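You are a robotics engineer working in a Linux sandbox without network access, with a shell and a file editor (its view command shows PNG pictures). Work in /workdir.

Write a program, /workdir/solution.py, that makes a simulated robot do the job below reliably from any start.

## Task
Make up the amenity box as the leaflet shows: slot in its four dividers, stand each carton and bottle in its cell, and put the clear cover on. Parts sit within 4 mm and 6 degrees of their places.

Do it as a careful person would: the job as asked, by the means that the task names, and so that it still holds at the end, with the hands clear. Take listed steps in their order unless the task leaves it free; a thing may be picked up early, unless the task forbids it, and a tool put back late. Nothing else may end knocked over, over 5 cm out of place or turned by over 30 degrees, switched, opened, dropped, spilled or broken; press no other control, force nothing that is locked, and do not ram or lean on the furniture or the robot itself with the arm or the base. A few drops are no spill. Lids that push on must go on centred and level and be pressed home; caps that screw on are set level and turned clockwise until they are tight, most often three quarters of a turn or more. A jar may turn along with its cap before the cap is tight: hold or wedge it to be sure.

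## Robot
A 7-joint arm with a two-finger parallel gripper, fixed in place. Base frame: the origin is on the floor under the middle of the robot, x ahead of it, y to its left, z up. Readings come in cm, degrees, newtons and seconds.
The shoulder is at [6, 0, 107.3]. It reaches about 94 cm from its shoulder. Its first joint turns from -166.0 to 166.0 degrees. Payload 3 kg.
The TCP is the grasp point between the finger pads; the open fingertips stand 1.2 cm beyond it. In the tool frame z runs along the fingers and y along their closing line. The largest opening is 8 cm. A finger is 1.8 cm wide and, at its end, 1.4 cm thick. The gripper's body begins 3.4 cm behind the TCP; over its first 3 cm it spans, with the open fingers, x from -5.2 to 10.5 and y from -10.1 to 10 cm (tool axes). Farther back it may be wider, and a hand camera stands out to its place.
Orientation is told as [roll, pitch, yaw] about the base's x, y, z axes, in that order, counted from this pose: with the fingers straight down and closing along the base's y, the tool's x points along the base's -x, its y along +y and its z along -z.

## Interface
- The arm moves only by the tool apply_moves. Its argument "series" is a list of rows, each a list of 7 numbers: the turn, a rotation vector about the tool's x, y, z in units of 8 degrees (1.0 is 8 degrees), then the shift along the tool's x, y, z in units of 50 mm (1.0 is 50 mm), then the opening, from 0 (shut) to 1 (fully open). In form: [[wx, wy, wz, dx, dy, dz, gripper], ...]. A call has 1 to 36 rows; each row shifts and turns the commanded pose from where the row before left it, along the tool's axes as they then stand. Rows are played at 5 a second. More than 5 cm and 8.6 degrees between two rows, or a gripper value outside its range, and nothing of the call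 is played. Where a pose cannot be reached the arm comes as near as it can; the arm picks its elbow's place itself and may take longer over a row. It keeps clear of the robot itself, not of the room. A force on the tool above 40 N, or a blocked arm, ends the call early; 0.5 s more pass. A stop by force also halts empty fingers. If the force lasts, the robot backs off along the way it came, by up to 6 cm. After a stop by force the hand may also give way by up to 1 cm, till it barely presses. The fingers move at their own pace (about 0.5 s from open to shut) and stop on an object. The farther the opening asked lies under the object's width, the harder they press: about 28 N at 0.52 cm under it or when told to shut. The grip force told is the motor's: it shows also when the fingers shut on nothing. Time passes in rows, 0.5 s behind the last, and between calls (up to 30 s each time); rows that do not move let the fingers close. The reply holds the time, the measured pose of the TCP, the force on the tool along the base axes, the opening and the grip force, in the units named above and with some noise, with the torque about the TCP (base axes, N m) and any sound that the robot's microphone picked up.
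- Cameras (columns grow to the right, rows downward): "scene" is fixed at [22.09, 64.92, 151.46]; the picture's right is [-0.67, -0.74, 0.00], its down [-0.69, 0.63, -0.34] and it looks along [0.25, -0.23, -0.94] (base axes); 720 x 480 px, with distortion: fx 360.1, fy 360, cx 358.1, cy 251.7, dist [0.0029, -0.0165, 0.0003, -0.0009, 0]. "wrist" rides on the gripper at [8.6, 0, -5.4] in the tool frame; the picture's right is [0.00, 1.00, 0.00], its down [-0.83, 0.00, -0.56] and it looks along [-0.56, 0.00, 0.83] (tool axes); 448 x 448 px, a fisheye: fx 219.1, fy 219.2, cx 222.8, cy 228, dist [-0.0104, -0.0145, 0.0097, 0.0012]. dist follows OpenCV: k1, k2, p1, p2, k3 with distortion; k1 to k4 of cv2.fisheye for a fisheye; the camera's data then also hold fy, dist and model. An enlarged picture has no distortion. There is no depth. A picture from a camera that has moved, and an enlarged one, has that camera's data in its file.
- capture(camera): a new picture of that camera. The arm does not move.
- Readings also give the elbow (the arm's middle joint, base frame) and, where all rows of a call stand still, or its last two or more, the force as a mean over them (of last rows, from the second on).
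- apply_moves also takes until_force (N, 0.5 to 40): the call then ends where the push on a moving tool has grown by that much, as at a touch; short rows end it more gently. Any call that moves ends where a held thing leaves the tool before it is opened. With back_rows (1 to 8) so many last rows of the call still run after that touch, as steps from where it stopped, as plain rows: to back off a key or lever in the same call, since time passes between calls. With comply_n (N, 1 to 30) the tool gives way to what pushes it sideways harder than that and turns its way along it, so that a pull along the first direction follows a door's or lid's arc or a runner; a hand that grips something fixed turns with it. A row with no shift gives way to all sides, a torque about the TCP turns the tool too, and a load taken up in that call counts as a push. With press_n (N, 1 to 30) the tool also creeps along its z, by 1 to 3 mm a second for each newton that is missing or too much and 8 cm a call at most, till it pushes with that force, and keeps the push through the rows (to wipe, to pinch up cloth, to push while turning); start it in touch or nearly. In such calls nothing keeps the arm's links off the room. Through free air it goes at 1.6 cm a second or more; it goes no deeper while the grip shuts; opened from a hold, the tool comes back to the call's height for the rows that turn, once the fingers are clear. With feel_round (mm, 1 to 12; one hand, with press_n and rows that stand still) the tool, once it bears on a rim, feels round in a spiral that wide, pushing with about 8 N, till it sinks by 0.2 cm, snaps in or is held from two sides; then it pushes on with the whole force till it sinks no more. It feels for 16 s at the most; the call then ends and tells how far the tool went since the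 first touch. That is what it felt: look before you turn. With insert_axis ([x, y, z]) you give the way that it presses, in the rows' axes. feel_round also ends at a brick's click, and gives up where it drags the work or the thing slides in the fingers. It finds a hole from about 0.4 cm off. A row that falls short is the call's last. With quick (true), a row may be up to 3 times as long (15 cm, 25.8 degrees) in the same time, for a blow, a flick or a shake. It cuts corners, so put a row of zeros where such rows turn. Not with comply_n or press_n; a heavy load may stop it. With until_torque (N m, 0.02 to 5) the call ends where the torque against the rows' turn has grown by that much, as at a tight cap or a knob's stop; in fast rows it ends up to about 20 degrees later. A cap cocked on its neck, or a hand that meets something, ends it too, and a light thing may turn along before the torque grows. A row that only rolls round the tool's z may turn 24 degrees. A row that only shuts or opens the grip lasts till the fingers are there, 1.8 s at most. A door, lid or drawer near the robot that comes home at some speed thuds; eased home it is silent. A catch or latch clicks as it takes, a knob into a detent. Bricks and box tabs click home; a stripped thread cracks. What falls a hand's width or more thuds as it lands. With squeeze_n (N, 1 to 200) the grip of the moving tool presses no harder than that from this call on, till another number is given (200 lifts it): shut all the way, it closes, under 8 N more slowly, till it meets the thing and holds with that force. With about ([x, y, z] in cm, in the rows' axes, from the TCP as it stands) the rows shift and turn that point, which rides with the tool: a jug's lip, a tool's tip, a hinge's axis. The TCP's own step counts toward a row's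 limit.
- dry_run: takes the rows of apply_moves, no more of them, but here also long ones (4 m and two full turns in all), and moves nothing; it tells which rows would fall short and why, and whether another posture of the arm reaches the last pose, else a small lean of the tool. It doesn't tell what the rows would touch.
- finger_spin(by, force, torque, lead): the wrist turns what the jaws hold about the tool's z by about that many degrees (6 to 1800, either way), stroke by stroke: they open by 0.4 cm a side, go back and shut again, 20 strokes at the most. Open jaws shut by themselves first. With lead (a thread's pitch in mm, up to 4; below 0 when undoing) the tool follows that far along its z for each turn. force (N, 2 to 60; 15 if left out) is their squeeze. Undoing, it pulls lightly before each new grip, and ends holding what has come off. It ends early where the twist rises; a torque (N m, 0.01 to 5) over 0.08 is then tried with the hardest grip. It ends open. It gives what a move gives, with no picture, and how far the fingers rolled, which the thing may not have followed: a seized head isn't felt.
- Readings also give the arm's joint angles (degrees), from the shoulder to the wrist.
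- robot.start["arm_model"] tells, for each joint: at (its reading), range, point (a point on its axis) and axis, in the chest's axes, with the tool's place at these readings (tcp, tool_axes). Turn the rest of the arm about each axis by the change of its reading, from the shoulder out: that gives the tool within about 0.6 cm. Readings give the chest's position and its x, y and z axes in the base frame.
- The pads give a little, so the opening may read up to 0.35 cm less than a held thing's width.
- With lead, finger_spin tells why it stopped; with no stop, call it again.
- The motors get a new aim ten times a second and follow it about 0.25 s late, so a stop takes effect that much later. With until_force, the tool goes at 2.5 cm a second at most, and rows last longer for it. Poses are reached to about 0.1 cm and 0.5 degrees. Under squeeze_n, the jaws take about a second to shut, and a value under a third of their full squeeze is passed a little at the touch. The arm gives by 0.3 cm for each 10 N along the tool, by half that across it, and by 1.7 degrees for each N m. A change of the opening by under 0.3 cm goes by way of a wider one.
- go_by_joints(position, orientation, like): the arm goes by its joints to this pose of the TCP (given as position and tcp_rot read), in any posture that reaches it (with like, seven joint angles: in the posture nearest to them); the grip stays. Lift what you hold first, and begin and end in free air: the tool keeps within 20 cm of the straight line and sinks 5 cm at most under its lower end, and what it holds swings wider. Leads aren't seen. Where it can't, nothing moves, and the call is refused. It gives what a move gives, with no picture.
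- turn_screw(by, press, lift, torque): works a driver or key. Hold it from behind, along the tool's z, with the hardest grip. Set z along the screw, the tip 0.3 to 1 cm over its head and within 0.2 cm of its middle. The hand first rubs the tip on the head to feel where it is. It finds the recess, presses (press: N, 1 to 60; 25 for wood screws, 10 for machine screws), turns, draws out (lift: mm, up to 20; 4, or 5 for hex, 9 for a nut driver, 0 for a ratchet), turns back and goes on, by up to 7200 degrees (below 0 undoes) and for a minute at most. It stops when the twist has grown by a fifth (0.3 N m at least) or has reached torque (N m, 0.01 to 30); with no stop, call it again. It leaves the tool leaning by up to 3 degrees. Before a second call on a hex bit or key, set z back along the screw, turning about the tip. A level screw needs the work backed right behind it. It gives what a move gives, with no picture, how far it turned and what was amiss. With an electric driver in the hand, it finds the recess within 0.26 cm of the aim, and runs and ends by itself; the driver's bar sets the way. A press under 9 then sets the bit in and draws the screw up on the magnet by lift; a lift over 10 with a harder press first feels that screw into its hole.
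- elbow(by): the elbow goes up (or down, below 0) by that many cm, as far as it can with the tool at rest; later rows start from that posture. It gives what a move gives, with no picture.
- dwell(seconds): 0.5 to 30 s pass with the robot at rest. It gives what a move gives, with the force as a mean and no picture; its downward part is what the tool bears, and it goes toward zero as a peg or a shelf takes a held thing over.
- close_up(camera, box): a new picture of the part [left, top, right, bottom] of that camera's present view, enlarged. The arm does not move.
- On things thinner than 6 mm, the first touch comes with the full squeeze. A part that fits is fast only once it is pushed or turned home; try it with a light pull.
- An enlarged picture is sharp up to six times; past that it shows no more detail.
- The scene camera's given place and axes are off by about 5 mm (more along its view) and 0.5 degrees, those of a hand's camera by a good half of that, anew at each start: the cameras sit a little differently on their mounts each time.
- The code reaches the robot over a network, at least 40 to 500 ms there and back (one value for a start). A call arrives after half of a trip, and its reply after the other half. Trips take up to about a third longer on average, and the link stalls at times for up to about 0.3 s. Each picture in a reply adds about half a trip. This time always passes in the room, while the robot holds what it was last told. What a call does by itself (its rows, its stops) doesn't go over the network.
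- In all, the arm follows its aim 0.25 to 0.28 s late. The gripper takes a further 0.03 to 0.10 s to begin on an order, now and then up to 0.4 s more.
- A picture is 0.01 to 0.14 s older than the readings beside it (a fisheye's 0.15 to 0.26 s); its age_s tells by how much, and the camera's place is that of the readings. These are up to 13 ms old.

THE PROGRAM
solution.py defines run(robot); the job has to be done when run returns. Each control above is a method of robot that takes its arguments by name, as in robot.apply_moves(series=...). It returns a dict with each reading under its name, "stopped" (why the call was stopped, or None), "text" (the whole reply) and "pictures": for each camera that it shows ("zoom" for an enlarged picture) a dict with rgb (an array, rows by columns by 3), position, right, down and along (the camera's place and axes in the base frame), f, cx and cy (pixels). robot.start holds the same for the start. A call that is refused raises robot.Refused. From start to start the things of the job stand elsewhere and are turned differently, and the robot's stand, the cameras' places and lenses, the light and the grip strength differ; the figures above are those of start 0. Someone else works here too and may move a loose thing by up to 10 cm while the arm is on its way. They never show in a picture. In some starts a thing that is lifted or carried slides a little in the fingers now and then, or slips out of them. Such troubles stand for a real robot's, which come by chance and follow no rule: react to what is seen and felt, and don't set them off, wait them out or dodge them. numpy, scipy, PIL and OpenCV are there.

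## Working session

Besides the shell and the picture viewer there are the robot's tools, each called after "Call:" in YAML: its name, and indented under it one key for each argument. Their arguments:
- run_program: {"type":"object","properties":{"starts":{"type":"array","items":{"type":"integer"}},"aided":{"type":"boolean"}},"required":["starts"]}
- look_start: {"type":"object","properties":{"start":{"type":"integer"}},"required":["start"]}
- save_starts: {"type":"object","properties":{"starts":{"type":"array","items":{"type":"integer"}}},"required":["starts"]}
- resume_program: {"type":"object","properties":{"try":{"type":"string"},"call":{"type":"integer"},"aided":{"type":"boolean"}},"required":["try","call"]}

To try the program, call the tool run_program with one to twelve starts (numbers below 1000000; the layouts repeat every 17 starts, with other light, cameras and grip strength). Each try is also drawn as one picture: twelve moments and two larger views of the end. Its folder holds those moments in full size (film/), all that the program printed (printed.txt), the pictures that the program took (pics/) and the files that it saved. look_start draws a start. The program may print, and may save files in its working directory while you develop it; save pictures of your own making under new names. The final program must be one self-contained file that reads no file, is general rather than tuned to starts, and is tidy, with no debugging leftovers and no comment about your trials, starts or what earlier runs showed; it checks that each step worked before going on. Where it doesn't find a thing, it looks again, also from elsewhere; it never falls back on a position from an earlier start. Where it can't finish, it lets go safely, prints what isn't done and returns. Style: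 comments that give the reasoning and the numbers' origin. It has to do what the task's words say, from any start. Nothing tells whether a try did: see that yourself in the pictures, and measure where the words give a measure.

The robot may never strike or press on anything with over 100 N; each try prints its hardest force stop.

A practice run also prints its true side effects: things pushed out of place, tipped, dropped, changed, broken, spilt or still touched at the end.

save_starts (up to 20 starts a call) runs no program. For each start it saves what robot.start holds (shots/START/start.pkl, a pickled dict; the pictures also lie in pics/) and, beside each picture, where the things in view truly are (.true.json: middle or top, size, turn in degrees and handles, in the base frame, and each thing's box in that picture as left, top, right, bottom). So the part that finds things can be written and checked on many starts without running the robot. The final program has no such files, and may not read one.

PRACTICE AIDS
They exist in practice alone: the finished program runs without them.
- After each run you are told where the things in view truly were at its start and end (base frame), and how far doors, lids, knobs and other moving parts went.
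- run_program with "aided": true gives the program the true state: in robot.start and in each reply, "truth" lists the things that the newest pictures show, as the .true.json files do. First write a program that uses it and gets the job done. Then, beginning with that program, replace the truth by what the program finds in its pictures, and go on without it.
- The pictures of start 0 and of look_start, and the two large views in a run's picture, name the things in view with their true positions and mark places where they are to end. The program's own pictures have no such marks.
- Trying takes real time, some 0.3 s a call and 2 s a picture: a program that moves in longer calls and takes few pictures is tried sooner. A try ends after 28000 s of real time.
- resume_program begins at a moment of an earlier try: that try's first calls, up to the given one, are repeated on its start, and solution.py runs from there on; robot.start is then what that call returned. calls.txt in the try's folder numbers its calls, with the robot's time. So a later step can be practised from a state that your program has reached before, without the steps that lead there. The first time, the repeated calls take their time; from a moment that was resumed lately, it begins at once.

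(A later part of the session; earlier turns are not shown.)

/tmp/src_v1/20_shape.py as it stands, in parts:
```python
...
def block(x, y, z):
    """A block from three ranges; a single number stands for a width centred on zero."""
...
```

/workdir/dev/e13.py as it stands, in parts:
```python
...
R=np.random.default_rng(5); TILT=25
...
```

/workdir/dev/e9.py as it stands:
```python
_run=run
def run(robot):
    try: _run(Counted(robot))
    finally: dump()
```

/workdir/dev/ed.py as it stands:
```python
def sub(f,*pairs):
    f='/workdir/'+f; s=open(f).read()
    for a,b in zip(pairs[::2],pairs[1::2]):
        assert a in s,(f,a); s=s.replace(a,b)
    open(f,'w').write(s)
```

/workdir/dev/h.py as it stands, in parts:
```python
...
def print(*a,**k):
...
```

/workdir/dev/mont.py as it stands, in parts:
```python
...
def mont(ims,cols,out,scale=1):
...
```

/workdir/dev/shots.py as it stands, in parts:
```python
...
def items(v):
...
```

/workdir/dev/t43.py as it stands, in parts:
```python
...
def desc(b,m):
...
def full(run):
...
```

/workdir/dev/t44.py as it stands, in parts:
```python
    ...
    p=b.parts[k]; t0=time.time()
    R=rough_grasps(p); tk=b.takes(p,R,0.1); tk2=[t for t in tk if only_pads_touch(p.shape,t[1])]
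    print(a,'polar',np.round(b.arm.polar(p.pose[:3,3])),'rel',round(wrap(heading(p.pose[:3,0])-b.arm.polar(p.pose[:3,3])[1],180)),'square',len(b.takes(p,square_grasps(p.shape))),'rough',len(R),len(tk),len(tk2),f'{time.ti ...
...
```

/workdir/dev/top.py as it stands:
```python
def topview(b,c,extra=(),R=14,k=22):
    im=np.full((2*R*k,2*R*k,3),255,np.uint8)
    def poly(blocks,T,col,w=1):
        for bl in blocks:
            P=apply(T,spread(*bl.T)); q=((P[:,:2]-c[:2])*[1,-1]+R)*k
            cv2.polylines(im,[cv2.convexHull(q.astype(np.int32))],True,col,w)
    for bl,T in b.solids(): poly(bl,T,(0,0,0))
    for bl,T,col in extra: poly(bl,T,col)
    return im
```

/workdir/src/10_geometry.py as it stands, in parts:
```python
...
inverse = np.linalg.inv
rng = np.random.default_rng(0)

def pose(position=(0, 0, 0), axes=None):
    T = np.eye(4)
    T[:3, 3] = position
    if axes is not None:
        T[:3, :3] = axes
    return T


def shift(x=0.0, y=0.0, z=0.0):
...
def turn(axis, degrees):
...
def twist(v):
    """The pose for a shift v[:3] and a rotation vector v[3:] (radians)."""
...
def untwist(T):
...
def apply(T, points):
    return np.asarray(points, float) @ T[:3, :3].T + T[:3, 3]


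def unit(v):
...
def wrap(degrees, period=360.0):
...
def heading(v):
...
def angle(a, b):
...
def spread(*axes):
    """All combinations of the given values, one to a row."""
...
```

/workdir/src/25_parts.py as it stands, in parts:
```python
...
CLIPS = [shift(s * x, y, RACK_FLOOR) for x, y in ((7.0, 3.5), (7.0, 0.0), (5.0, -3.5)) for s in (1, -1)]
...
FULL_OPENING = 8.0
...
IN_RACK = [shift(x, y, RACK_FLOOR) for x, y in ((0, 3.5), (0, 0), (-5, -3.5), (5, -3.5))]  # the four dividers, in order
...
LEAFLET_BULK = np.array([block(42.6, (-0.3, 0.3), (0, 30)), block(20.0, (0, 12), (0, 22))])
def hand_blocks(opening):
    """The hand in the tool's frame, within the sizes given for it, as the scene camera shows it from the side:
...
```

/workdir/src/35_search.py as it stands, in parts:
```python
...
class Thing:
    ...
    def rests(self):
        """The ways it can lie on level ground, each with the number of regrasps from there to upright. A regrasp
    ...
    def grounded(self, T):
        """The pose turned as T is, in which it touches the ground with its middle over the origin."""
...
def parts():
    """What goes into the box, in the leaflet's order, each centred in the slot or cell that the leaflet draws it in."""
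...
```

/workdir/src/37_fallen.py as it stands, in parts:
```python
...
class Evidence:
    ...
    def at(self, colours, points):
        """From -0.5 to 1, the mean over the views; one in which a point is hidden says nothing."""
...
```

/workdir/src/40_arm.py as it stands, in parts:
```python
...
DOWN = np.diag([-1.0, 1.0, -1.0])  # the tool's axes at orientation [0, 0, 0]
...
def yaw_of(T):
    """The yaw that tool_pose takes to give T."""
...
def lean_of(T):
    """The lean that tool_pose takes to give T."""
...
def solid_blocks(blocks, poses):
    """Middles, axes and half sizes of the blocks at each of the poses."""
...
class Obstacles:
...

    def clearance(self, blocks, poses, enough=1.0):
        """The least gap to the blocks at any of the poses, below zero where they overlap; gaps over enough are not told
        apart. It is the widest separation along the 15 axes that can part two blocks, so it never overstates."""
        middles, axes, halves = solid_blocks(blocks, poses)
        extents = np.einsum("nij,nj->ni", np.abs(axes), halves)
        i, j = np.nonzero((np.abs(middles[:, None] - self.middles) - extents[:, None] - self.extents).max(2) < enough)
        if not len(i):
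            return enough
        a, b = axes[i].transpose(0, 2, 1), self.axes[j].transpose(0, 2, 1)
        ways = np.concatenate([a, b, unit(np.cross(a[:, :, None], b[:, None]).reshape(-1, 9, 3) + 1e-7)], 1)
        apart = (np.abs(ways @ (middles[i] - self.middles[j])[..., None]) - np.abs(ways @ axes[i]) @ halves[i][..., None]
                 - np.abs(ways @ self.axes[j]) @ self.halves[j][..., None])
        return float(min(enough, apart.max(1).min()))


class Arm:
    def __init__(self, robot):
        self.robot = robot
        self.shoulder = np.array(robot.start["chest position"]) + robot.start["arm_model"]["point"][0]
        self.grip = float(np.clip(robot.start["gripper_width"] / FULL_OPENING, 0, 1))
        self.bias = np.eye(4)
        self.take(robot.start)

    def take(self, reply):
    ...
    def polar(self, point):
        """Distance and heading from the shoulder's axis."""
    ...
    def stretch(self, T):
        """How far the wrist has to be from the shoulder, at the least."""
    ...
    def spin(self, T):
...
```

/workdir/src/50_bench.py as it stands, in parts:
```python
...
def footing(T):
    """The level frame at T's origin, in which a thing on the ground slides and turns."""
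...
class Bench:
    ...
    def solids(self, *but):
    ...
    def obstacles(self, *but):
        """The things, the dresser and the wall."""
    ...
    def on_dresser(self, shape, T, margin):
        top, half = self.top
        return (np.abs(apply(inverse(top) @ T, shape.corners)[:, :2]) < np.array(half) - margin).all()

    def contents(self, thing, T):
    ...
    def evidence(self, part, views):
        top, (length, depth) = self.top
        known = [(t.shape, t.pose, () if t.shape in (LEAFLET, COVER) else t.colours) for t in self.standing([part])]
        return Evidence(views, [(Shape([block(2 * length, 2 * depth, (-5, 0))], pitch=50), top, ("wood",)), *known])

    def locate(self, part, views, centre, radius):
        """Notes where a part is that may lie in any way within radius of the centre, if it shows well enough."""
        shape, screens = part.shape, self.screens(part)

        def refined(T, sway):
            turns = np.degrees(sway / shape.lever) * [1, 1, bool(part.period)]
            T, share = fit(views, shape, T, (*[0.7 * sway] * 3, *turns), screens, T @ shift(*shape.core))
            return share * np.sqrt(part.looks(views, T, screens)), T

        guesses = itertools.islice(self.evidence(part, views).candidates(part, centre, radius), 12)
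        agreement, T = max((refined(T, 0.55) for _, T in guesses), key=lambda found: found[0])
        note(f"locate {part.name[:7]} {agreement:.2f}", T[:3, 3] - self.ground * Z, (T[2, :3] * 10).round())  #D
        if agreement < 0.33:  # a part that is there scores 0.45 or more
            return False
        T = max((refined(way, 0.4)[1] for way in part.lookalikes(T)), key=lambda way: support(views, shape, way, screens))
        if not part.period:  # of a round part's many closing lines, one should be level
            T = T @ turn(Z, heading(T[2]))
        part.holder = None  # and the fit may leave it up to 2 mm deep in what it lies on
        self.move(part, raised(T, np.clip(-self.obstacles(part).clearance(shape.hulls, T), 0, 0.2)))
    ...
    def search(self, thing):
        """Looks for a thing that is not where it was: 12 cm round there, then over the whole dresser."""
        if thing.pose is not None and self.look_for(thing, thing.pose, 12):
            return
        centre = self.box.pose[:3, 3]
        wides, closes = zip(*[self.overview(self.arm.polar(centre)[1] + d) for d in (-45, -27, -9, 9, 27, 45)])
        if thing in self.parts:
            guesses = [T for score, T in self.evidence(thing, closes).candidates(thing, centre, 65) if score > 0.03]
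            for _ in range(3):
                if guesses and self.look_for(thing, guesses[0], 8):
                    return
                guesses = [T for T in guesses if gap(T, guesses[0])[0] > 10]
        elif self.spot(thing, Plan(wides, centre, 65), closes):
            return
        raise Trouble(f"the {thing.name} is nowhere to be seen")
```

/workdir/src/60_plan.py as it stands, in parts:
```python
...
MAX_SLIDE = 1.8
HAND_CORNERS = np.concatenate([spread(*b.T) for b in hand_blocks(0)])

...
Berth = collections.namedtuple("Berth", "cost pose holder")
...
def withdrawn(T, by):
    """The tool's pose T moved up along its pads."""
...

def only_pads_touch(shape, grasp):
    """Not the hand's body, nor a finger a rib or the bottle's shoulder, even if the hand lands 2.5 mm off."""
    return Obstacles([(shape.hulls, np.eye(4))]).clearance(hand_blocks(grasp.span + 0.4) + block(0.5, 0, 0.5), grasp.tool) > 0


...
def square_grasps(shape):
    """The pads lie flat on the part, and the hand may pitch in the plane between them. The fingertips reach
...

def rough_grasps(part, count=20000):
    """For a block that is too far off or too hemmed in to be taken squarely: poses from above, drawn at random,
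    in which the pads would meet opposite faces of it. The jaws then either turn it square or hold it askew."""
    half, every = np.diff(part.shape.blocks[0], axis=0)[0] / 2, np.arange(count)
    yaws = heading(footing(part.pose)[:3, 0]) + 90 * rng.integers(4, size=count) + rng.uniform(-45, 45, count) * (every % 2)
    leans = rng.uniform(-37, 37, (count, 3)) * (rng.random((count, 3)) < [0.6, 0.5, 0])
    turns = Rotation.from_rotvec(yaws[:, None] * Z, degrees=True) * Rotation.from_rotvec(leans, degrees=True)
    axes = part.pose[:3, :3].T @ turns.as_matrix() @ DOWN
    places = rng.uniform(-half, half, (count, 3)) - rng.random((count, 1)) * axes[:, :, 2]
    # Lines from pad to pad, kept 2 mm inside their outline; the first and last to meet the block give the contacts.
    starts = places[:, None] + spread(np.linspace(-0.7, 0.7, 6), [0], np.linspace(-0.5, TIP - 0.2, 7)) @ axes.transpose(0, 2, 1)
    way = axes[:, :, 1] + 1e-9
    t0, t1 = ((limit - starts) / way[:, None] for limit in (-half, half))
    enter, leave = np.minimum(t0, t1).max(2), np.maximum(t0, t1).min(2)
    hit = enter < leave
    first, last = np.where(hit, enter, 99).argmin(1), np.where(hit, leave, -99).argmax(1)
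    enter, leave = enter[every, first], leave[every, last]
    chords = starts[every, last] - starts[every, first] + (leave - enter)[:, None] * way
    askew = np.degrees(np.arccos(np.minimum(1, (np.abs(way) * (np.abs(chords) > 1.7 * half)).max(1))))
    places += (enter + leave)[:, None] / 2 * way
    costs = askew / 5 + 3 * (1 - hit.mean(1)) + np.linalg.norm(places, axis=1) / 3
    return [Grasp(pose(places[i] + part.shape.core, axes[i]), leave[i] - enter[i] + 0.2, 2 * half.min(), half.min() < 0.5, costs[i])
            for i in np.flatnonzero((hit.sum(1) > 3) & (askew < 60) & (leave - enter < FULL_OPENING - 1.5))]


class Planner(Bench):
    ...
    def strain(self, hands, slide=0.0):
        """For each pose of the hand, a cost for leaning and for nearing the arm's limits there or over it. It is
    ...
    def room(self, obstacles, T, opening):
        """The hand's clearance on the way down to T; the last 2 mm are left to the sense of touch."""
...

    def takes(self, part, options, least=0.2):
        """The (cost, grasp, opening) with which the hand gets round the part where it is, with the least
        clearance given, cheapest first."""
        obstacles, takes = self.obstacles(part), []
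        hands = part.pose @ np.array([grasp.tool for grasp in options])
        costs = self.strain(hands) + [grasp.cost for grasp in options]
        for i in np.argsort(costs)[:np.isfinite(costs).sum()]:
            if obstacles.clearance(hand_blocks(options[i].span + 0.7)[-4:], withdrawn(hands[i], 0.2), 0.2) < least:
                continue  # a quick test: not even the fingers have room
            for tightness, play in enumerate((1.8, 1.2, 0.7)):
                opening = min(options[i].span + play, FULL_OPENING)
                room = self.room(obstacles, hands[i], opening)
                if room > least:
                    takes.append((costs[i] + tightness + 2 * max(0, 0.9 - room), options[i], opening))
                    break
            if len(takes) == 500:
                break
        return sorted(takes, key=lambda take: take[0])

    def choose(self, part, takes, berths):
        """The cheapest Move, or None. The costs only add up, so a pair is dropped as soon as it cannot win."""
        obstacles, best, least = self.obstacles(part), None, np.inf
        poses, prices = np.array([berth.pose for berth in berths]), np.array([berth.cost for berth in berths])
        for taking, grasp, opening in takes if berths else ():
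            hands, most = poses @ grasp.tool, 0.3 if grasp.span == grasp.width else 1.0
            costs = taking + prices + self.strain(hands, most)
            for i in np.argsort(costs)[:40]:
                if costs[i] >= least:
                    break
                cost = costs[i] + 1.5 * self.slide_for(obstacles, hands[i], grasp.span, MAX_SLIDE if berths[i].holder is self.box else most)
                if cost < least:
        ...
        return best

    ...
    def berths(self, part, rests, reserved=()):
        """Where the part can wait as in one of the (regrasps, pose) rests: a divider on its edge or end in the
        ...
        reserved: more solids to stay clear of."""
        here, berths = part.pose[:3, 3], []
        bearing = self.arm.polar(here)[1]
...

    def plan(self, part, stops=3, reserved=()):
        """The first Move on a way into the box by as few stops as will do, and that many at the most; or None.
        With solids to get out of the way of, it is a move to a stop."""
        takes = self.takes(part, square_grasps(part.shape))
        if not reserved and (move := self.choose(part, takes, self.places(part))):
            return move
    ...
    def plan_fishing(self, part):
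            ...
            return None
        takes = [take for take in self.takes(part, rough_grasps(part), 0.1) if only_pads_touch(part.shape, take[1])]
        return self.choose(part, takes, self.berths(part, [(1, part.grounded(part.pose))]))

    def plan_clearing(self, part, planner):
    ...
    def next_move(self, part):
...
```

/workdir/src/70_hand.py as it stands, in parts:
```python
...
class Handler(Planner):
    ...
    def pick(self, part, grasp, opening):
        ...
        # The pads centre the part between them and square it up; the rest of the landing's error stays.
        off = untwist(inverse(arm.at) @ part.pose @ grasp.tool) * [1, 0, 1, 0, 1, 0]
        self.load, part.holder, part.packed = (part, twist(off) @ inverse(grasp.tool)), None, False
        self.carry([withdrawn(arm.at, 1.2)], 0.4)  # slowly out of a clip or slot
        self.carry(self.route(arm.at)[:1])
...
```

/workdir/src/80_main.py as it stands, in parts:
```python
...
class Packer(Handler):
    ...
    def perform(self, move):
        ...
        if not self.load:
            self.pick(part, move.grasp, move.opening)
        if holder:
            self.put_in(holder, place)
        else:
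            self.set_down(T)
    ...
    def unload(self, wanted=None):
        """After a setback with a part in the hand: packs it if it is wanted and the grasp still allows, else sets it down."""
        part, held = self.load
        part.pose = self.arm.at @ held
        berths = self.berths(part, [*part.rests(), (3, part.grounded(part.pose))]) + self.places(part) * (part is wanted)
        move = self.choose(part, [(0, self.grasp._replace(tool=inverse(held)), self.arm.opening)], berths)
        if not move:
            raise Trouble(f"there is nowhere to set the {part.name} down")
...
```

View /workdir/dev/a.png

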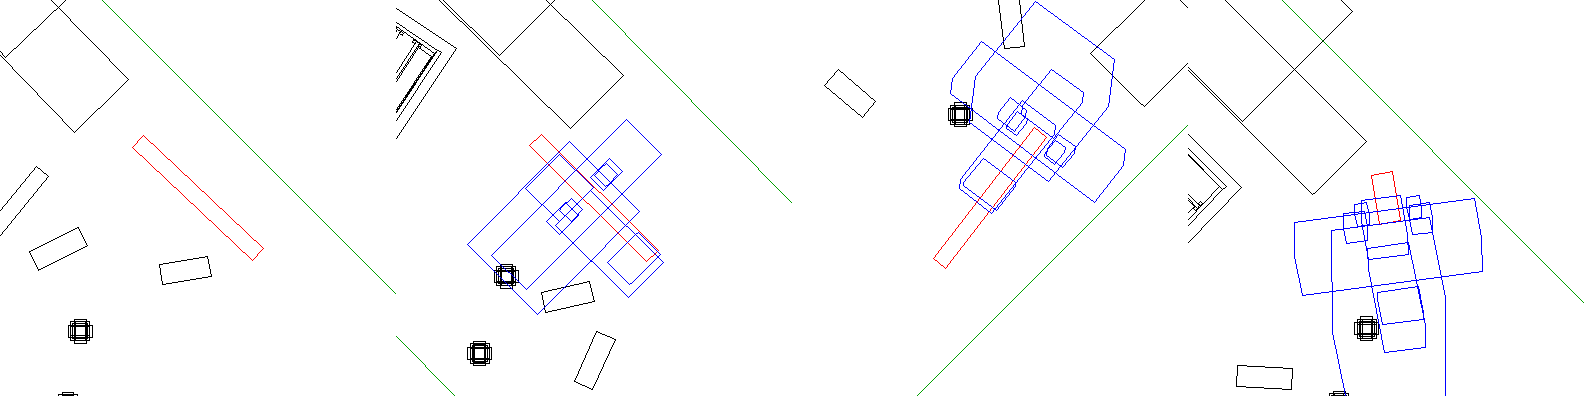

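```bash
cd /workdir; cat > /tmp/p1.py <<'E'
import sys; sys.path.insert(0,'/workdir/dev')
from ed import sub
s=open('src/60_plan.py').read()
i,j=s.index('def rough_grasps'),s.index('    # Lines from pad to pad')
s=s[:i]+'''def random_tools(part, count):
    """Poses of the tool in the part's frame: from above, leaning by up to 40 degrees each way, the pads inside it."""
    low, high = part.shape.blocks[0]
    yaws = heading(footing(part.pose)[:3, 0]) + 90 * rng.integers(4, size=count) + rng.uniform(-45, 45, count) * rng.integers(2, size=count)
    leans = rng.uniform(-40, 40, (count, 3)) * (rng.random((count, 3)) < [0.6, 0.6, 0])
    turns = Rotation.from_rotvec(yaws[:, None] * Z, degrees=True) * Rotation.from_rotvec(leans, degrees=True)
    axes = part.pose[:3, :3].T @ turns.as_matrix() @ DOWN
    return pose(rng.uniform(low, high, (count, 3)) - rng.random((count, 1)) * axes[:, :, 2], axes)


def rough_grasps(shape, tools):
    """For a block that is too far off or too hemmed in to be taken squarely: those of the tool's poses in which
    the pads would meet opposite faces of it. The jaws then either turn it square or hold it askew."""
    half, every = np.diff(shape.blocks[0], axis=0)[0] / 2, np.arange(len(tools))
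    axes, places = tools[:, :3, :3], tools[:, :3, 3] - shape.core
'''+s[j:]
open('src/60_plan.py','w').write(s)
sub('src/60_plan.py','places[i] + part.shape.core','places[i] + shape.core',
'''def only_pads_touch(shape, grasp):
    """Not the hand's body, nor a finger a rib or the bottle's shoulder, even if the hand lands 2.5 mm off."""
    return Obstacles([(shape.hulls, np.eye(4))]).clearance(hand_blocks(grasp.span + 0.4) + block(0.5, 0, 0.5), grasp.tool) > 0
''','''def only_pads_touch(shape, grasp):
    """Not the hand's body, nor a finger a rib or the bottle's shoulder, even if the hand lands 2.5 mm off."""
    return Obstacles([(shape.hulls, np.eye(4))]).clearance(hand_blocks(grasp.span + 0.4) + block(0.5, 0, 0.5), grasp.tool, 0.1) > 0
''',
'''    def choose(self, part, takes, berths):''','''    def rough_takes(self, part):
        """As takes, by rough grasps. They are drawn at random, and then again round the best so far."""
        takes = []
        for _ in range(4):
            if takes:
                noise = rng.normal(0, [0.5, 0, 0.25, 0.05, 0.08, 0.08], (2000, 6))
                tools = np.array([grasp.tool for _, grasp, _ in takes])[rng.integers(min(len(takes), 30), size=len(noise))]
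                tools = tools @ pose(noise[:, :3], Rotation.from_rotvec(noise[:, 3:]).as_matrix())
            else:
                tools = random_tools(part, 100000)
            grasps = rough_grasps(part.shape, tools[np.isfinite(self.strain(part.pose @ tools))][:10000])
            takes += [take for take in self.takes(part, grasps, 0.1) if only_pads_touch(part.shape, take[1])]
            takes.sort(key=lambda take: take[0])
        return takes

    def choose(self, part, takes, berths):''',
'''        hands = part.pose @ np.array([grasp.tool for grasp in options])
''','''        hands = part.pose @ np.reshape([grasp.tool for grasp in options], (-1, 4, 4))
''',
'''    def plan(self, part, stops=3, reserved=()):
        """The first Move on a way into the box by as few stops as will do, and that many at the most; or None.
        With solids to get out of the way of, it is a move to a stop."""
        takes = self.takes(part, square_grasps(part.shape))
''','''    def plan(self, part, stops=3, reserved=(), takes=None):
        """The first Move on a way into the box by as few stops as will do, and that many at the most; or None.
        With solids to get out of the way of, it is a move to a stop."""
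        takes = takes or self.takes(part, square_grasps(part.shape))
''',
'''        takes = [take for take in self.takes(part, rough_grasps(part), 0.1) if only_pads_touch(part.shape, take[1])]
        return self.choose(part, takes, self.berths(part, [(1, part.grounded(part.pose))]))
''','''        return self.choose(part, self.rough_takes(part), self.berths(part, [(part.pose[2, 2] < 0.9, part.grounded(part.pose))]))
''')
sub('src/10_geometry.py','''    T = np.eye(4)
    T[:3, 3] = position
    if axes is not None:
        T[:3, :3] = axes
    return T
''','''    """One pose, or one for each row of positions."""
    T = np.zeros((*np.shape(position)[:-1], 4, 4))
    T[..., :3, :3], T[..., :3, 3], T[..., 3, 3] = axes, position, 1
    return T
''','axes=None','axes=np.eye(3)')
sub('src/70_hand.py','''        off = untwist(inverse(arm.at) @ part.pose @ grasp.tool) * [1, 0, 1, 0, 1, 0]
        self.load, part.holder, part.packed = (part, twist(off) @ inverse(grasp.tool)), None, False
''','''        held = twist(untwist(inverse(arm.at) @ part.pose @ grasp.tool) * [1, 0, 1, 0, 1, 0]) @ inverse(grasp.tool)
        across = np.abs(held[1, :3]).argmax()
        if grasp.span > grasp.width and arm.opening < np.ptp(part.shape.blocks[0, :, across]) + 0.05:  # no longer askew
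            normal = held[:3, across] * np.sign(held[1, across])
            held = turn(unit(np.cross(normal, Y)), angle(normal, Y)) @ held
            held = shift(y=-apply(held, part.shape.core)[1]) @ held
            self.grasp = grasp._replace(span=arm.opening, width=arm.opening)
        self.load, part.holder, part.packed = (part, held), None, False
''')
sub('src/80_main.py','''            self.pick(part, move.grasp, move.opening)
''','''            self.pick(part, move.grasp, move.opening)
            if self.grasp is not move.grasp:  # it turned in the jaws, so the plan no longer holds
                return
''',
'''        berths = self.berths(part, [*part.rests(), (3, part.grounded(part.pose))]) + self.places(part) * (part is wanted)
        move = self.choose(part, [(0, self.grasp._replace(tool=inverse(held)), self.arm.opening)], berths)
''','''        takes = [(0, self.grasp._replace(tool=inverse(held)), self.arm.opening)]
        move = (part is wanted and self.plan(part, takes=takes)
                or self.choose(part, takes, self.berths(part, [*part.rests(), (3, part.grounded(part.pose))])))
''',
'"""After a setback with a part in the hand: packs it if it is wanted and the grasp still allows, else sets it down."""',
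'"""Plans anew for the part in the hand: on toward the box if it is wanted and the grasp allows, else to any berth."""')
sub('dev/t44.py',"R=rough_grasps(p); tk=b.takes(p,R,0.1); tk2=[t for t in tk if only_pads_touch(p.shape,t[1])]","R=tk=tk2=b.rough_takes(p)")
E
python3 /tmp/p1.py; cd dev; python3 t44.py 52:4 57:5 63:5 67:6; python3 t43.py 024_start52 024_start57 027_start63 029_start67
```

```text
52:4 polar [91. 24.] rel -67 square 0 rough 0 0 0 7.3s
57:5 polar [85. 32.] rel -77 square 0 rough 1663 1663 1663 24.6s
   5.2 own 3.1 span 2.4 o 4.2 [0.7 0.1 3.4] [-13.  16.   0.] yaw -0.0 stretch 71.0
   5.2 own 3.1 span 2.4 o 4.2 [1.2 0.1 3.1] [-13.  13.   0.] yaw 1.0 stretch 71.0
   5.3 own 3.2 span 2.4 o 4.2 [1.1 0.1 3.3] [-13.  11.   0.] yaw 0.0 stretch 70.9
63:5 polar [ 88. -72.] rel -55 square 0 rough 1540 1540 1540 21.5s
   6.0 own 4.3 span 2.2 o 4.0 [8.2 0.1 3.6] [-7. 14.  0.] yaw -1.0 stretch 70.8
   6.1 own 4.0 span 2.2 o 4.0 [7.7 0.  3.5] [-6. 17.  0.] yaw 1.0 stretch 70.7
   6.1 own 4.2 span 2.2 o 4.0 [7.9 0.1 3.6] [-7. 16.  0.] yaw -3.0 stretch 70.7
67:6 polar [86. 39.] rel 60 square 0 rough 1616 1616 1616 37.4s
   5.4 own 1.7 span 2.7 o 4.5 [-1.9  0.   3. ] [ -6. -33.   0.] yaw 1.0 stretch 70.8
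   5.4 own 1.6 span 2.6 o 4.4 [-2.1  0.   3.6] [ -3. -37.   0.] yaw 1.0 stretch 70.9
   5.5 own 1.9 span 2.7 o 4.5 [-1.9  0.   3.3] [ -6. -34.   0.] yaw 2.0 stretch 70.6
52 1 43s pl x3; se PARK 10 ; bl NONE; gr d1.6; sh x-2 -20>-20 d1.3; se d1.1
57 6 31s bl d0.9; gr ROUGH x2 6/-13>6/-13 PARK 30 ; gr d1.6; sh d1.1; se d1.1; co -10>-10
63 12 28s bl d0.9; gr ROUGH x8 15/-5>15/-5 PARK 37 ; gr d1.6; sh d1.1; se d1.1
67 16 40s pl x-6; bl d0.9; gr d1.6; sh ROUGH x-2 -11/-12>-11/-12 PARK 12 ; sh d1.1; se d1.1; co -10>-10
```

```bash
cd /workdir/dev; cat > t45.py <<'E'
from t43 import *
from top import *
import top; vars(top).update({k:v for k,v in globals().items() if k!='__name__'})
b=full('024_start52')
for q in b.parts[:4]: q.pose=b.box.pose@q.place; q.holder=b.box; q.packed=True
p=b.parts[4]
for q in b.parts[5:10]: q.lost=True
tools=random_tools(p,600000); tools=tools[np.isfinite(b.strain(p.pose@tools))]; print(len(tools))
G=rough_grasps(p.shape,tools); print(len(G)); G=[g for g in G if np.isfinite(b.strain(p.pose@g.tool))]; print(len(G))
G=[g for g in G if only_pads_touch(p.shape,g)]; print('pads',len(G))
ob=b.obstacles(p); R=np.array([b.room(ob,p.pose@g.tool,g.span+.7) for g in G]); print((R>.1).sum())
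lf=Obstacles([(LEAFLET_BULK,b.leaflet.pose)])
I=[i for i in np.argsort([g.cost for g in G]) if R[i]>.1]
for i in I[:12]:
    g=G[i]; print(f'own {g.cost:.1f} span {g.span:.1f} room {R[i]:.1f} leaf {b.room(lf,p.pose@g.tool,3):.1f}',g.tool[:3,3].round(1),lean_of(g.tool).round(),'yaw',wrap(yaw_of(g.tool),360).round(),'stretch',b.arm.stretch(p.pose@g.tool).round(1),b.arm.spin(p.pose@g.tool).round())
for q in b.parts[5:10]: q.lost=False
mont([topview(b,p.pose[:3,3],[(p.shape.hulls,p.pose,(0,0,255)),(hand_blocks(3),p.pose@G[i].tool,(255,0,0))],R=22,k=9) for i in I[:4]],4,'/workdir/dev/a.png')
E
time python3 t45.py; grep -n "roll" src_v1/60_plan.py | head -20; head -30 ../runs/024_start52/log.txt | cut -c1-150; grep -n "##" ../runs/024_start52/log.txt | cut -c1-150
```

```text
2931
1190
884
pads 221
38
own 7.7 span 2.7 room 0.3 leaf 0.3 [4.7 0.4 3.7] [-30.  23.   0.] yaw -0.0 stretch 70.8 111.0
own 8.3 span 2.9 room 0.1 leaf 0.1 [7.5 0.2 3.3] [-29.   9.   0.] yaw -0.0 stretch 70.9 109.0
own 8.5 span 2.6 room 1.0 leaf 1.0 [6.7 0.4 3.7] [-31.   6.   0.] yaw -0.0 stretch 70.8 109.0
own 8.5 span 2.4 room 1.0 leaf 1.0 [5.3 0.4 4.1] [-29.  14.   0.] yaw -0.0 stretch 71.0 110.0
own 8.8 span 2.6 room 1.0 leaf 1.0 [8.1 0.4 3.7] [-30.  -0.   0.] yaw -0.0 stretch 70.9 108.0
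own 8.8 span 2.6 room 1.0 leaf 1.0 [8.1 0.4 3.7] [-30.  -0.   0.] yaw -0.0 stretch 70.9 108.0
own 8.8 span 2.7 room 1.0 leaf 1.0 [8.2 0.3 3.6] [-30.  -0.   0.] yaw -0.0 stretch 70.9 108.0
own 8.8 span 2.8 room 0.9 leaf 0.9 [8.4 0.3 3.4] [-30.  -0.   0.] yaw -4.0 stretch 70.8 104.0
own 8.8 span 2.7 room 1.0 leaf 1.0 [6.3 0.4 3.6] [-33.  -0.   0.] yaw -0.0 stretch 70.9 110.0
own 9.0 span 2.8 room 1.0 leaf 1.0 [8.  0.3 3.5] [-31.   1.   0.] yaw -0.0 stretch 70.7 109.0
own 9.0 span 2.8 room 1.0 leaf 1.0 [7.4 0.3 3.5] [-32.  -0.   0.] yaw -0.0 stretch 70.8 109.0
own 9.1 span 3.0 room 0.5 leaf 1.0 [7.7 0.3 3. ] [-32.  -0.   0.] yaw -0.0 stretch 70.8 109.0
10:ROLLS = [s * roll for roll in (10, 17, 24, 30, 33, 36) for s in (1, -1)]
57:def grasps(part, T, rolls):
60:    the hand may also roll; the shutting jaws then tip the carton square to them."""
66:        for roll in rolls:
67:            rolled = shift(z=-depth / 2) @ turn(X, roll) @ shift(z=depth / 2) @ tool
68:            span = (width + depth * abs(np.sin(np.radians(roll)))) / np.cos(np.radians(roll))
69:            yield Grasp(top @ tool, width, cost + abs(roll) / 4, top @ rolled, span)
103:    def plan(self, part, targets, most, rolls=(0,)):
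107:        for grasp in sorted(grasps(part, part.pose, rolls), key=lambda g: g.cost) if targets else ():
    29 [state survey at call 29]
    29 PACK plain long divider [4.5 0.  3.3] [0. 0. 0.] 2.2
    31 sight rack 0.74 0.90 [ 1.2 -1.1  0.  -0.   0.   0. ]
    32 sight plain l 0.86 0.94 [-0.8 -0.  -0.   0.  -0.   0. ]
    36 closed 0.32 of 0.40
    41 load 0.96 0.96 [ 0.   0.5 -0.1 -0.1 -0.2 -0.3]
    42 box 0.74 [ 0.1 -0.   0. ]
    46 load 0.96 0.96 [ 0.  -0.  -0.  -0.1  0.1 -0.1]
    47 box 0.78 [ 0.1 -0.1 -0. ]
    51 load 0.96 0.97 [ 0.1  0.  -0.1  0.1 -0.   0.1]
    51 slide 0.00 high -0.01 0.03 [ 0.2 -0.9 -0.6]
    52 end [-0.2 -0.2  0.7] [-0.2 -0.7  1.4]
    56 box 0.70 [-0.2  0.7 -0. ]
    59 look_in 0.81 0.96 [0.1 0.7 0.2 1.5 0.  0. ] [0.4 0.5 0.3]
    59 == plain long divider True 123.7
    59 PACK grooved long divider [0.  0.  3.3] [0. 0. 0.] 2.2
    62 sight rack 0.74 0.91 [-0.6  0.5  0.  -0.  -0.  -0. ]
    63 sight grooved 0.83 0.71 [-0.6  0.   0.   0.5  0.   0.1]
    67 closed 0.32 of 0.40
    72 load 0.92 0.93 [-0.1  0.5 -0.2 -0.   0.  -0.3]
    73 box 0.77 [-0.3 -0.4 -0. ]
    77 load 0.93 0.93 [ 0.  -0.1 -0.1 -0.   0.2 -0. ]
    78 box 0.73 [ 0.3 -0.1  0.1]
    82 load 0.93 0.93 [-0.   0.   0.   0.   0.1 -0.1]
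    82 slide 0.00 high -0.05 0.02 [ 0.3 -0.5 -0.2]
    83 end [0.2 0.6 0.8] [-0.4 -1.1  0.6]
    87 box 0.71 [ 0.1  0.5 -0.1]
    90 look_in 0.81 0.66 [ 0.3  0.7  0.   0.8 -0.1 -0.1] [0.8 0.7 0.2]
    90 == grooved long divider True 179.2
    90 PACK left short divider [0.  0.  2.9] [0. 0. 0.] 2.2
69:    180 ## blue dental kit: the jaws did not shut on the blue dental kit
74:    193 ## blue dental kit: the jaws did not shut on the blue dental kit
76:    199 ## == blue dental kit False 388.6
144:    334 ## cover: the cover is no longer where it was
real	0m9.260s
user	0m7.799s
sys	0m2.159s
```

View /workdir/dev/a.png

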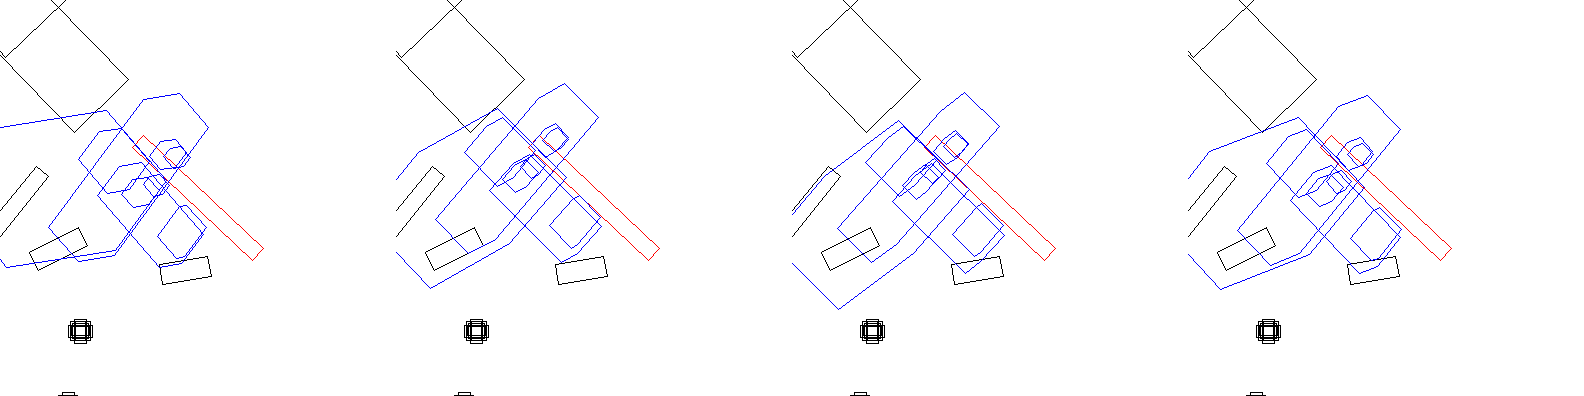

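```bash
cd /workdir; cat > /tmp/p1.py <<'E'
import sys; sys.path.insert(0,'/workdir/dev')
from ed import sub
sub('src/60_plan.py',
'''    def takes(self, part, options, least=0.2):
        """The (cost, grasp, opening) with which the hand gets round the part where it is, with the least
        clearance given, cheapest first."""''','''    def takes(self, part, options, least=0.2, count=500):
        """Up to count (cost, grasp, opening) with which the hand gets round the part where it is, with the least
        clearance given, cheapest first."""''',
'''            if obstacles.clearance(hand_blocks(options[i].span + 0.7)[-4:], withdrawn(hands[i], 0.2), 0.2) < least:
                continue  # a quick test: not even the fingers have room
''','''            if (obstacles.clearance(hand_blocks(options[i].span + 0.7), withdrawn(hands[i], 0.2), 0.2) < least
                    or options[i].span > options[i].width and not only_pads_touch(part.shape, options[i])):
                continue
''','len(takes) == 500','len(takes) == count',
'''            takes += [take for take in self.takes(part, grasps, 0.1) if only_pads_touch(part.shape, take[1])]
            takes.sort(key=lambda take: take[0])
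''','''            takes = sorted(takes + self.takes(part, grasps, 0.1, 60), key=lambda take: take[0])
''','random_tools(part, 100000)','random_tools(part, 300000)','for _ in range(4):\n            if takes:','for _ in range(3):\n            if takes:')
E
python3 /tmp/p1.py; cd dev; cat > t46.py <<'E'
from t43 import *
b=full('024_start52')
for q in b.parts[:4]: q.pose=b.box.pose@q.place; q.holder=b.box; q.packed=True
p=b.parts[4]
for it in range(4):
    t0=time.time(); tk=b.rough_takes(p); print('takes',len(tk),f'{time.time()-t0:.1f}s',[(round(c,1),g.tool[:3,3].round(1).tolist(),lean_of(g.tool).round()[:2].tolist()) for c,g,o in tk[:2]])
    if tk: print(' berths',len(b.berths(p,[(0,p.grounded(p.pose))])))
    m=b.next_move(p); print(desc(b,m),f'{time.time()-t0:.1f}s',np.round(b.arm.polar(m.berth.pose[:3,3])))
    m.part.pose=m.berth.pose
    if m.berth.holder: break
E
python3 t46.py
```

```text
takes 0 6.6s []
se PARK 10  19.5s [66. 21.]
takes 143 3.0s [(np.float64(11.1), [7.1, 0.3, 3.7], [-29.0, 8.0]), (np.float64(11.2), [6.8, 0.4, 3.7], [-29.0, 9.0])]
 berths 0Traceback (most recent call last):
  File "/workdir/dev/t46.py", line 8, in <module>
    m=b.next_move(p); print(desc(b,m),f'{time.time()-t0:.1f}s',np.round(b.arm.polar(m.berth.pose[:3,3])))
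  File "/workdir/src/60_plan.py", line 260, in next_move
    raise Trouble(f"there is no way to take hold of the {part.name}")
lib.Trouble: there is no way to take hold of the blue dental kit
```

```bash
cd /workdir; cat > /tmp/p1.py <<'E'
import sys; sys.path.insert(0,'/workdir/dev')
from ed import sub
s=open('src/40_arm.py').read()
i,j=s.index('    def clearance('),s.index('class Arm:')
s=s[:i]+'''    def gaps(self, blocks, poses, enough=1.0):
        """The least gap to the blocks at each of the poses, below zero where they overlap; gaps over enough are not told
        apart. It is the widest separation along the 15 axes that can part two blocks, so it never overstates."""
        middles, axes, halves = solid_blocks(blocks, poses)
        extents = np.einsum("nij,nj->ni", np.abs(axes), halves)
        i, j = np.nonzero((np.abs(middles[:, None] - self.middles) - extents[:, None] - self.extents).max(2) < enough)
        gaps = np.full(len(middles) // len(blocks), float(enough))
        if len(i):
            a, b = axes[i].transpose(0, 2, 1), self.axes[j].transpose(0, 2, 1)
            ways = np.concatenate([a, b, unit(np.cross(a[:, :, None], b[:, None]).reshape(-1, 9, 3) + 1e-7)], 1)
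            apart = (np.abs(ways @ (middles[i] - self.middles[j])[..., None]) - np.abs(ways @ axes[i]) @ halves[i][..., None]
                     - np.abs(ways @ self.axes[j]) @ self.halves[j][..., None])
            np.minimum.at(gaps, i // len(blocks), apart.max((1, 2)))
        return gaps

    def clearance(self, blocks, poses, enough=1.0):
        return self.gaps(blocks, poses, enough).min()


'''+s[j:]
open('src/40_arm.py','w').write(s)
s=open('src/60_plan.py').read()
i,j=s.index('        here, berths = part.pose'),s.index('    def plan(self')
s=s[:i]+'''        top, (length, depth) = self.top
        grid = top @ pose(spread(np.arange(-length, length, 2.5), np.arange(-depth, depth, 2.5), [0]))
        grid = grid[self.arm.polar(grid[:, :3, 3])[0] < MAX_BERTH]
        berths = []
        for rank, rest in rests:
            corners = apply(rest, part.shape.corners)
            clipped = bool(np.ptp(corners[:, 1]) < 1)
            if clipped:
                spots = self.rack.pose @ (IN_RACK[:2] if np.ptp(corners[:, 0]) > FULL_OPENING else CLIPS)
            else:
                spots = np.concatenate([grid @ turn(Z, yaw) for yaw in range(0, 180, 30)])
                spots = spots[self.on_dresser(part.shape, spots @ rest, 2.5)]
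            obstacles = Obstacles([*self.solids(part, *[self.rack] * clipped), *reserved])
            room = 8 + obstacles.gaps(np.array([[corners.min(0) - 8, corners.max(0) + 8]]), spots, 2)
            # The fingers want 2.5 cm of room, and a leaning hand all it can get.
            costs = (3 + np.linalg.norm(spots[:, :3, 3] - part.pose[:3, 3], axis=1) / 10 + 3 * np.maximum(0, 2.5 - room)
                     + rank * (9 - room / 3) + np.maximum(0, self.arm.polar(spots[:, :3, 3])[0] - 75) / 2)
            berths += [Berth(costs[i], spots[i] @ way, self.rack if clipped else None)
                       for i in np.flatnonzero(room > 1.1) for way in (rest, turn(Z, 180) @ rest)]
        return [berth for berth in berths if not (berth.holder and self.rack.lost)]

'''+s[j:]
s=s.replace("HAND_CORNERS =","MAX_BERTH = 81.0  # from the shoulder: as far as the fingers reach pointing straight down\nHAND_CORNERS =",1)
open('src/60_plan.py','w').write(s)
sub('src/50_bench.py','''        return (np.abs(apply(inverse(top) @ T, shape.corners)[:, :2]) < np.array(half) - margin).all()
''','''        return (np.abs(apply(inverse(top) @ T, shape.corners)[..., :2]) < np.subtract(half, margin)).all((-2, -1))
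''')
sub('src/10_geometry.py','''    return np.asarray(points, float) @ T[:3, :3].T + T[:3, 3]
''','''    """The points moved by the pose, or by each of many."""
    return np.asarray(points, float) @ np.swapaxes(T[..., :3, :3], -1, -2) + (T[:3, 3] if T.ndim == 2 else T[:, None, :3, 3])
''')
E
python3 /tmp/p1.py; cd dev; cat >> t46.py <<'E'
from top import *
import top; vars(top).update({k:v for k,v in globals().items() if k!='__name__'})
b=full('024_start52')
for q in b.parts[:4]: q.pose=b.box.pose@q.place; q.holder=b.box; q.packed=True
p=b.parts[4]; ims=[]
for it in range(2):
    m=b.next_move(p)
    ims.append(topview(b,b.box.pose[:3,3]+[10,-10,0],[(np.array([block(2*b.top[1][0],2*b.top[1][1],1)]),b.top[0],(0,160,0)),(m.part.shape.hulls,m.berth.pose,(0,0,255)),(hand_blocks(3),m.berth.pose@m.grasp.tool,(255,0,0))],R=45,k=7)); m.part.pose=m.berth.pose
mont(ims,4,'/workdir/dev/a.png')
E
python3 t46.py
```

```text
takes 0 5.2s []
se PARK 8  15.3s [67. 22.]
takes 143 2.3s [(np.float64(11.1), [7.1, 0.3, 3.7], [-29.0, 8.0]), (np.float64(11.2), [6.8, 0.4, 3.7], [-29.0, 9.0])]
 berths 28
bl ROUGH x7 5/-30>5/-30 PARK 31  5.3s [78.  4.]
takes 180 2.6s [(np.float64(0.4), [-0.0, 0.0, 2.1], [-0.0, 3.0]), (np.float64(0.4), [0.2, 0.0, 2.1], [-1.0, 3.0])]
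 berths 28
bl d0.9 3.3s [68. 48.]
```

View /workdir/dev/a.png

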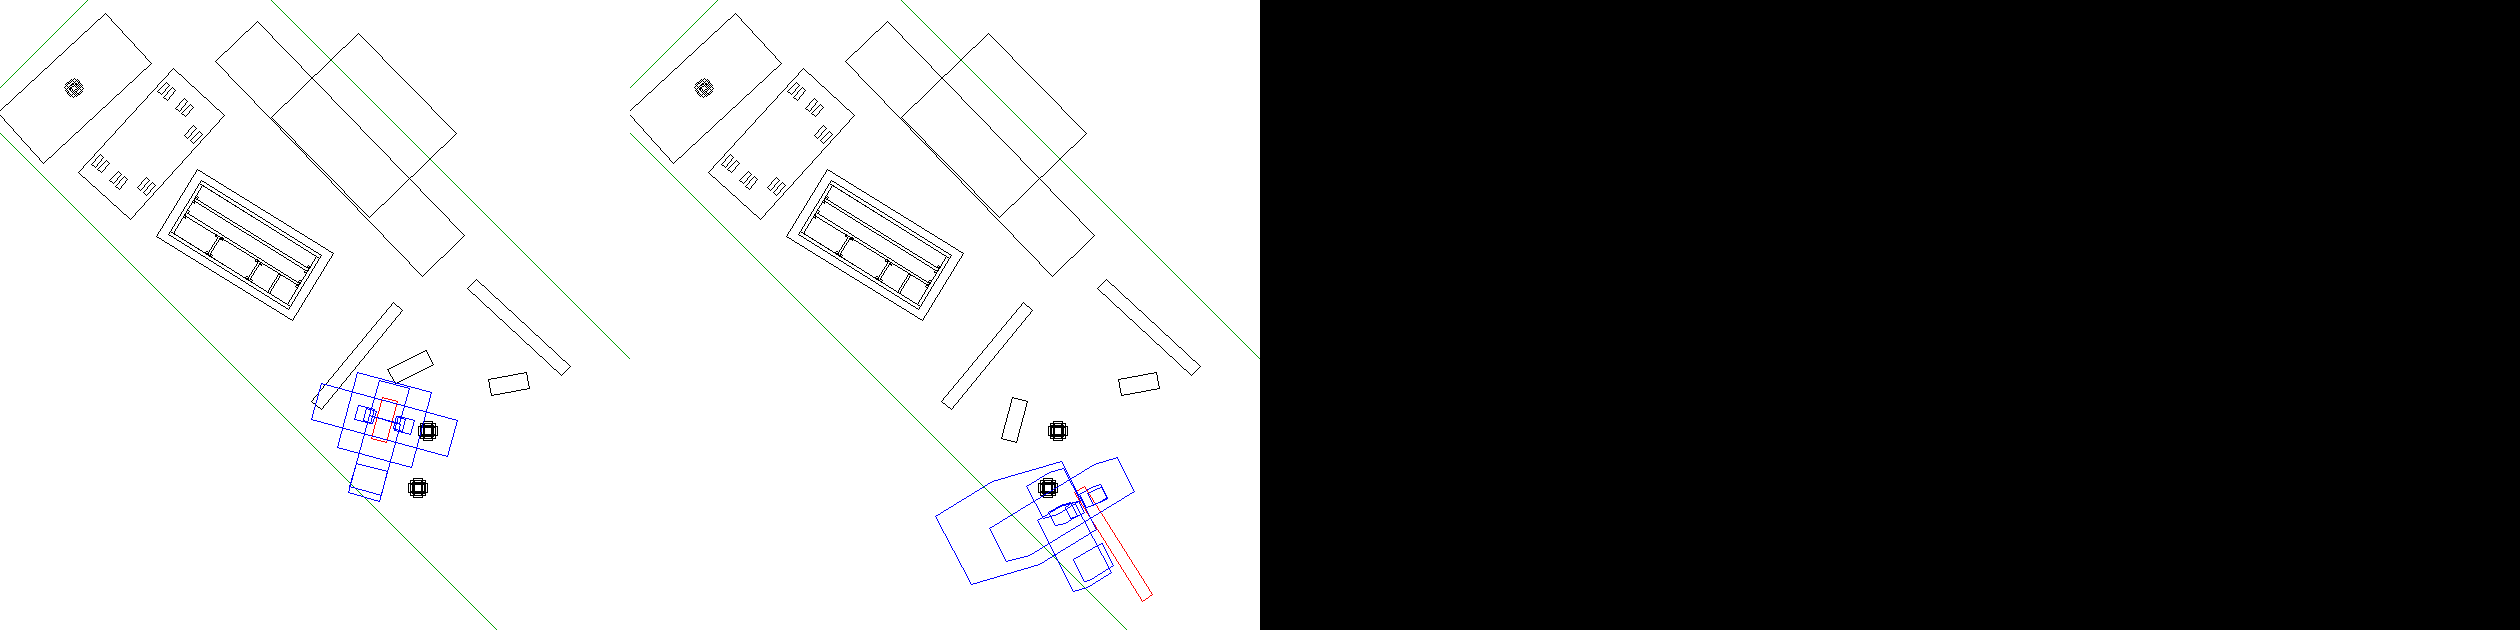

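```bash
cd /workdir; cat > /tmp/p1.py <<'E'
import sys; sys.path.insert(0,'/workdir/dev')
from ed import sub
sub('src/60_plan.py','np.arange(-length, length, 2.5), np.arange(-depth, depth, 2.5)','np.arange(-length, length, 2), np.arange(-depth, depth, 1.5)',
'for yaw in range(0, 180, 30)])','for yaw in range(0, 180, 15)])','spots @ rest, 2.5)','spots @ rest, 2)',
'''            obstacles = Obstacles([*self.solids(part, *[self.rack] * clipped), *reserved])
''','''            bulks = [(b if len(b) < 3 else np.array([[b.min((0, 1)), b.max((0, 1))]]), T) for b, T in self.solids(part, *[self.rack] * clipped)]
            obstacles = Obstacles([*bulks, *reserved])
''',
'''            berths += [Berth(costs[i], spots[i] @ way, self.rack if clipped else None)
                       for i in np.flatnonzero(room > 1.1) for way in (rest, turn(Z, 180) @ rest)]
''','''            drawn = np.argsort(costs + rng.exponential(6, len(costs)))  # mostly cheap ones, but from all over
            berths += [Berth(costs[i], spots[i] @ way, self.rack if clipped else None)
                       for i in drawn[room[drawn] > 1.1][:400] for way in (rest, turn(Z, 180) @ rest)]
''')
E
python3 /tmp/p1.py; cd dev;  python3 t43.py 024_start52 024_start57 027_start63 029_start67 027_start59; cd ..; dev/build.sh dev/h.py dev/e9.py
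```

```text
52 1 28s pl x3; se PARK 7 ; bl ROUGH x6 11/-29>11/-29 PARK 34 ; bl d0.9; gr x2 d1.6; sh x-2 -20>-20 d1.3; se d1.1
57 6 7s bl d0.9; gr ROUGH x2 8/-13>8/-13 PARK 31 ; gr d1.6; sh d1.1; se d1.1; co -10>-10
59 8 8s DRAG [-0.0, -1.0, 0.0]; pl x2; bl d0.9; gr d1.6; sh d1.1; se W -20>-20 PARK 10 ; se d1.1
63 12 13s bl d0.9; gr ROUGH x8 14/-6>14/-6 PARK 30 ; gr d1.6; sh d1.1; se d1.1
67 16 12s pl x-6; bl d0.9; gr d1.6; sh ROUGH x-2 -23/-8>-23/-8 PARK 11 ; sh d1.1; se d1.1; co -10>-10
```

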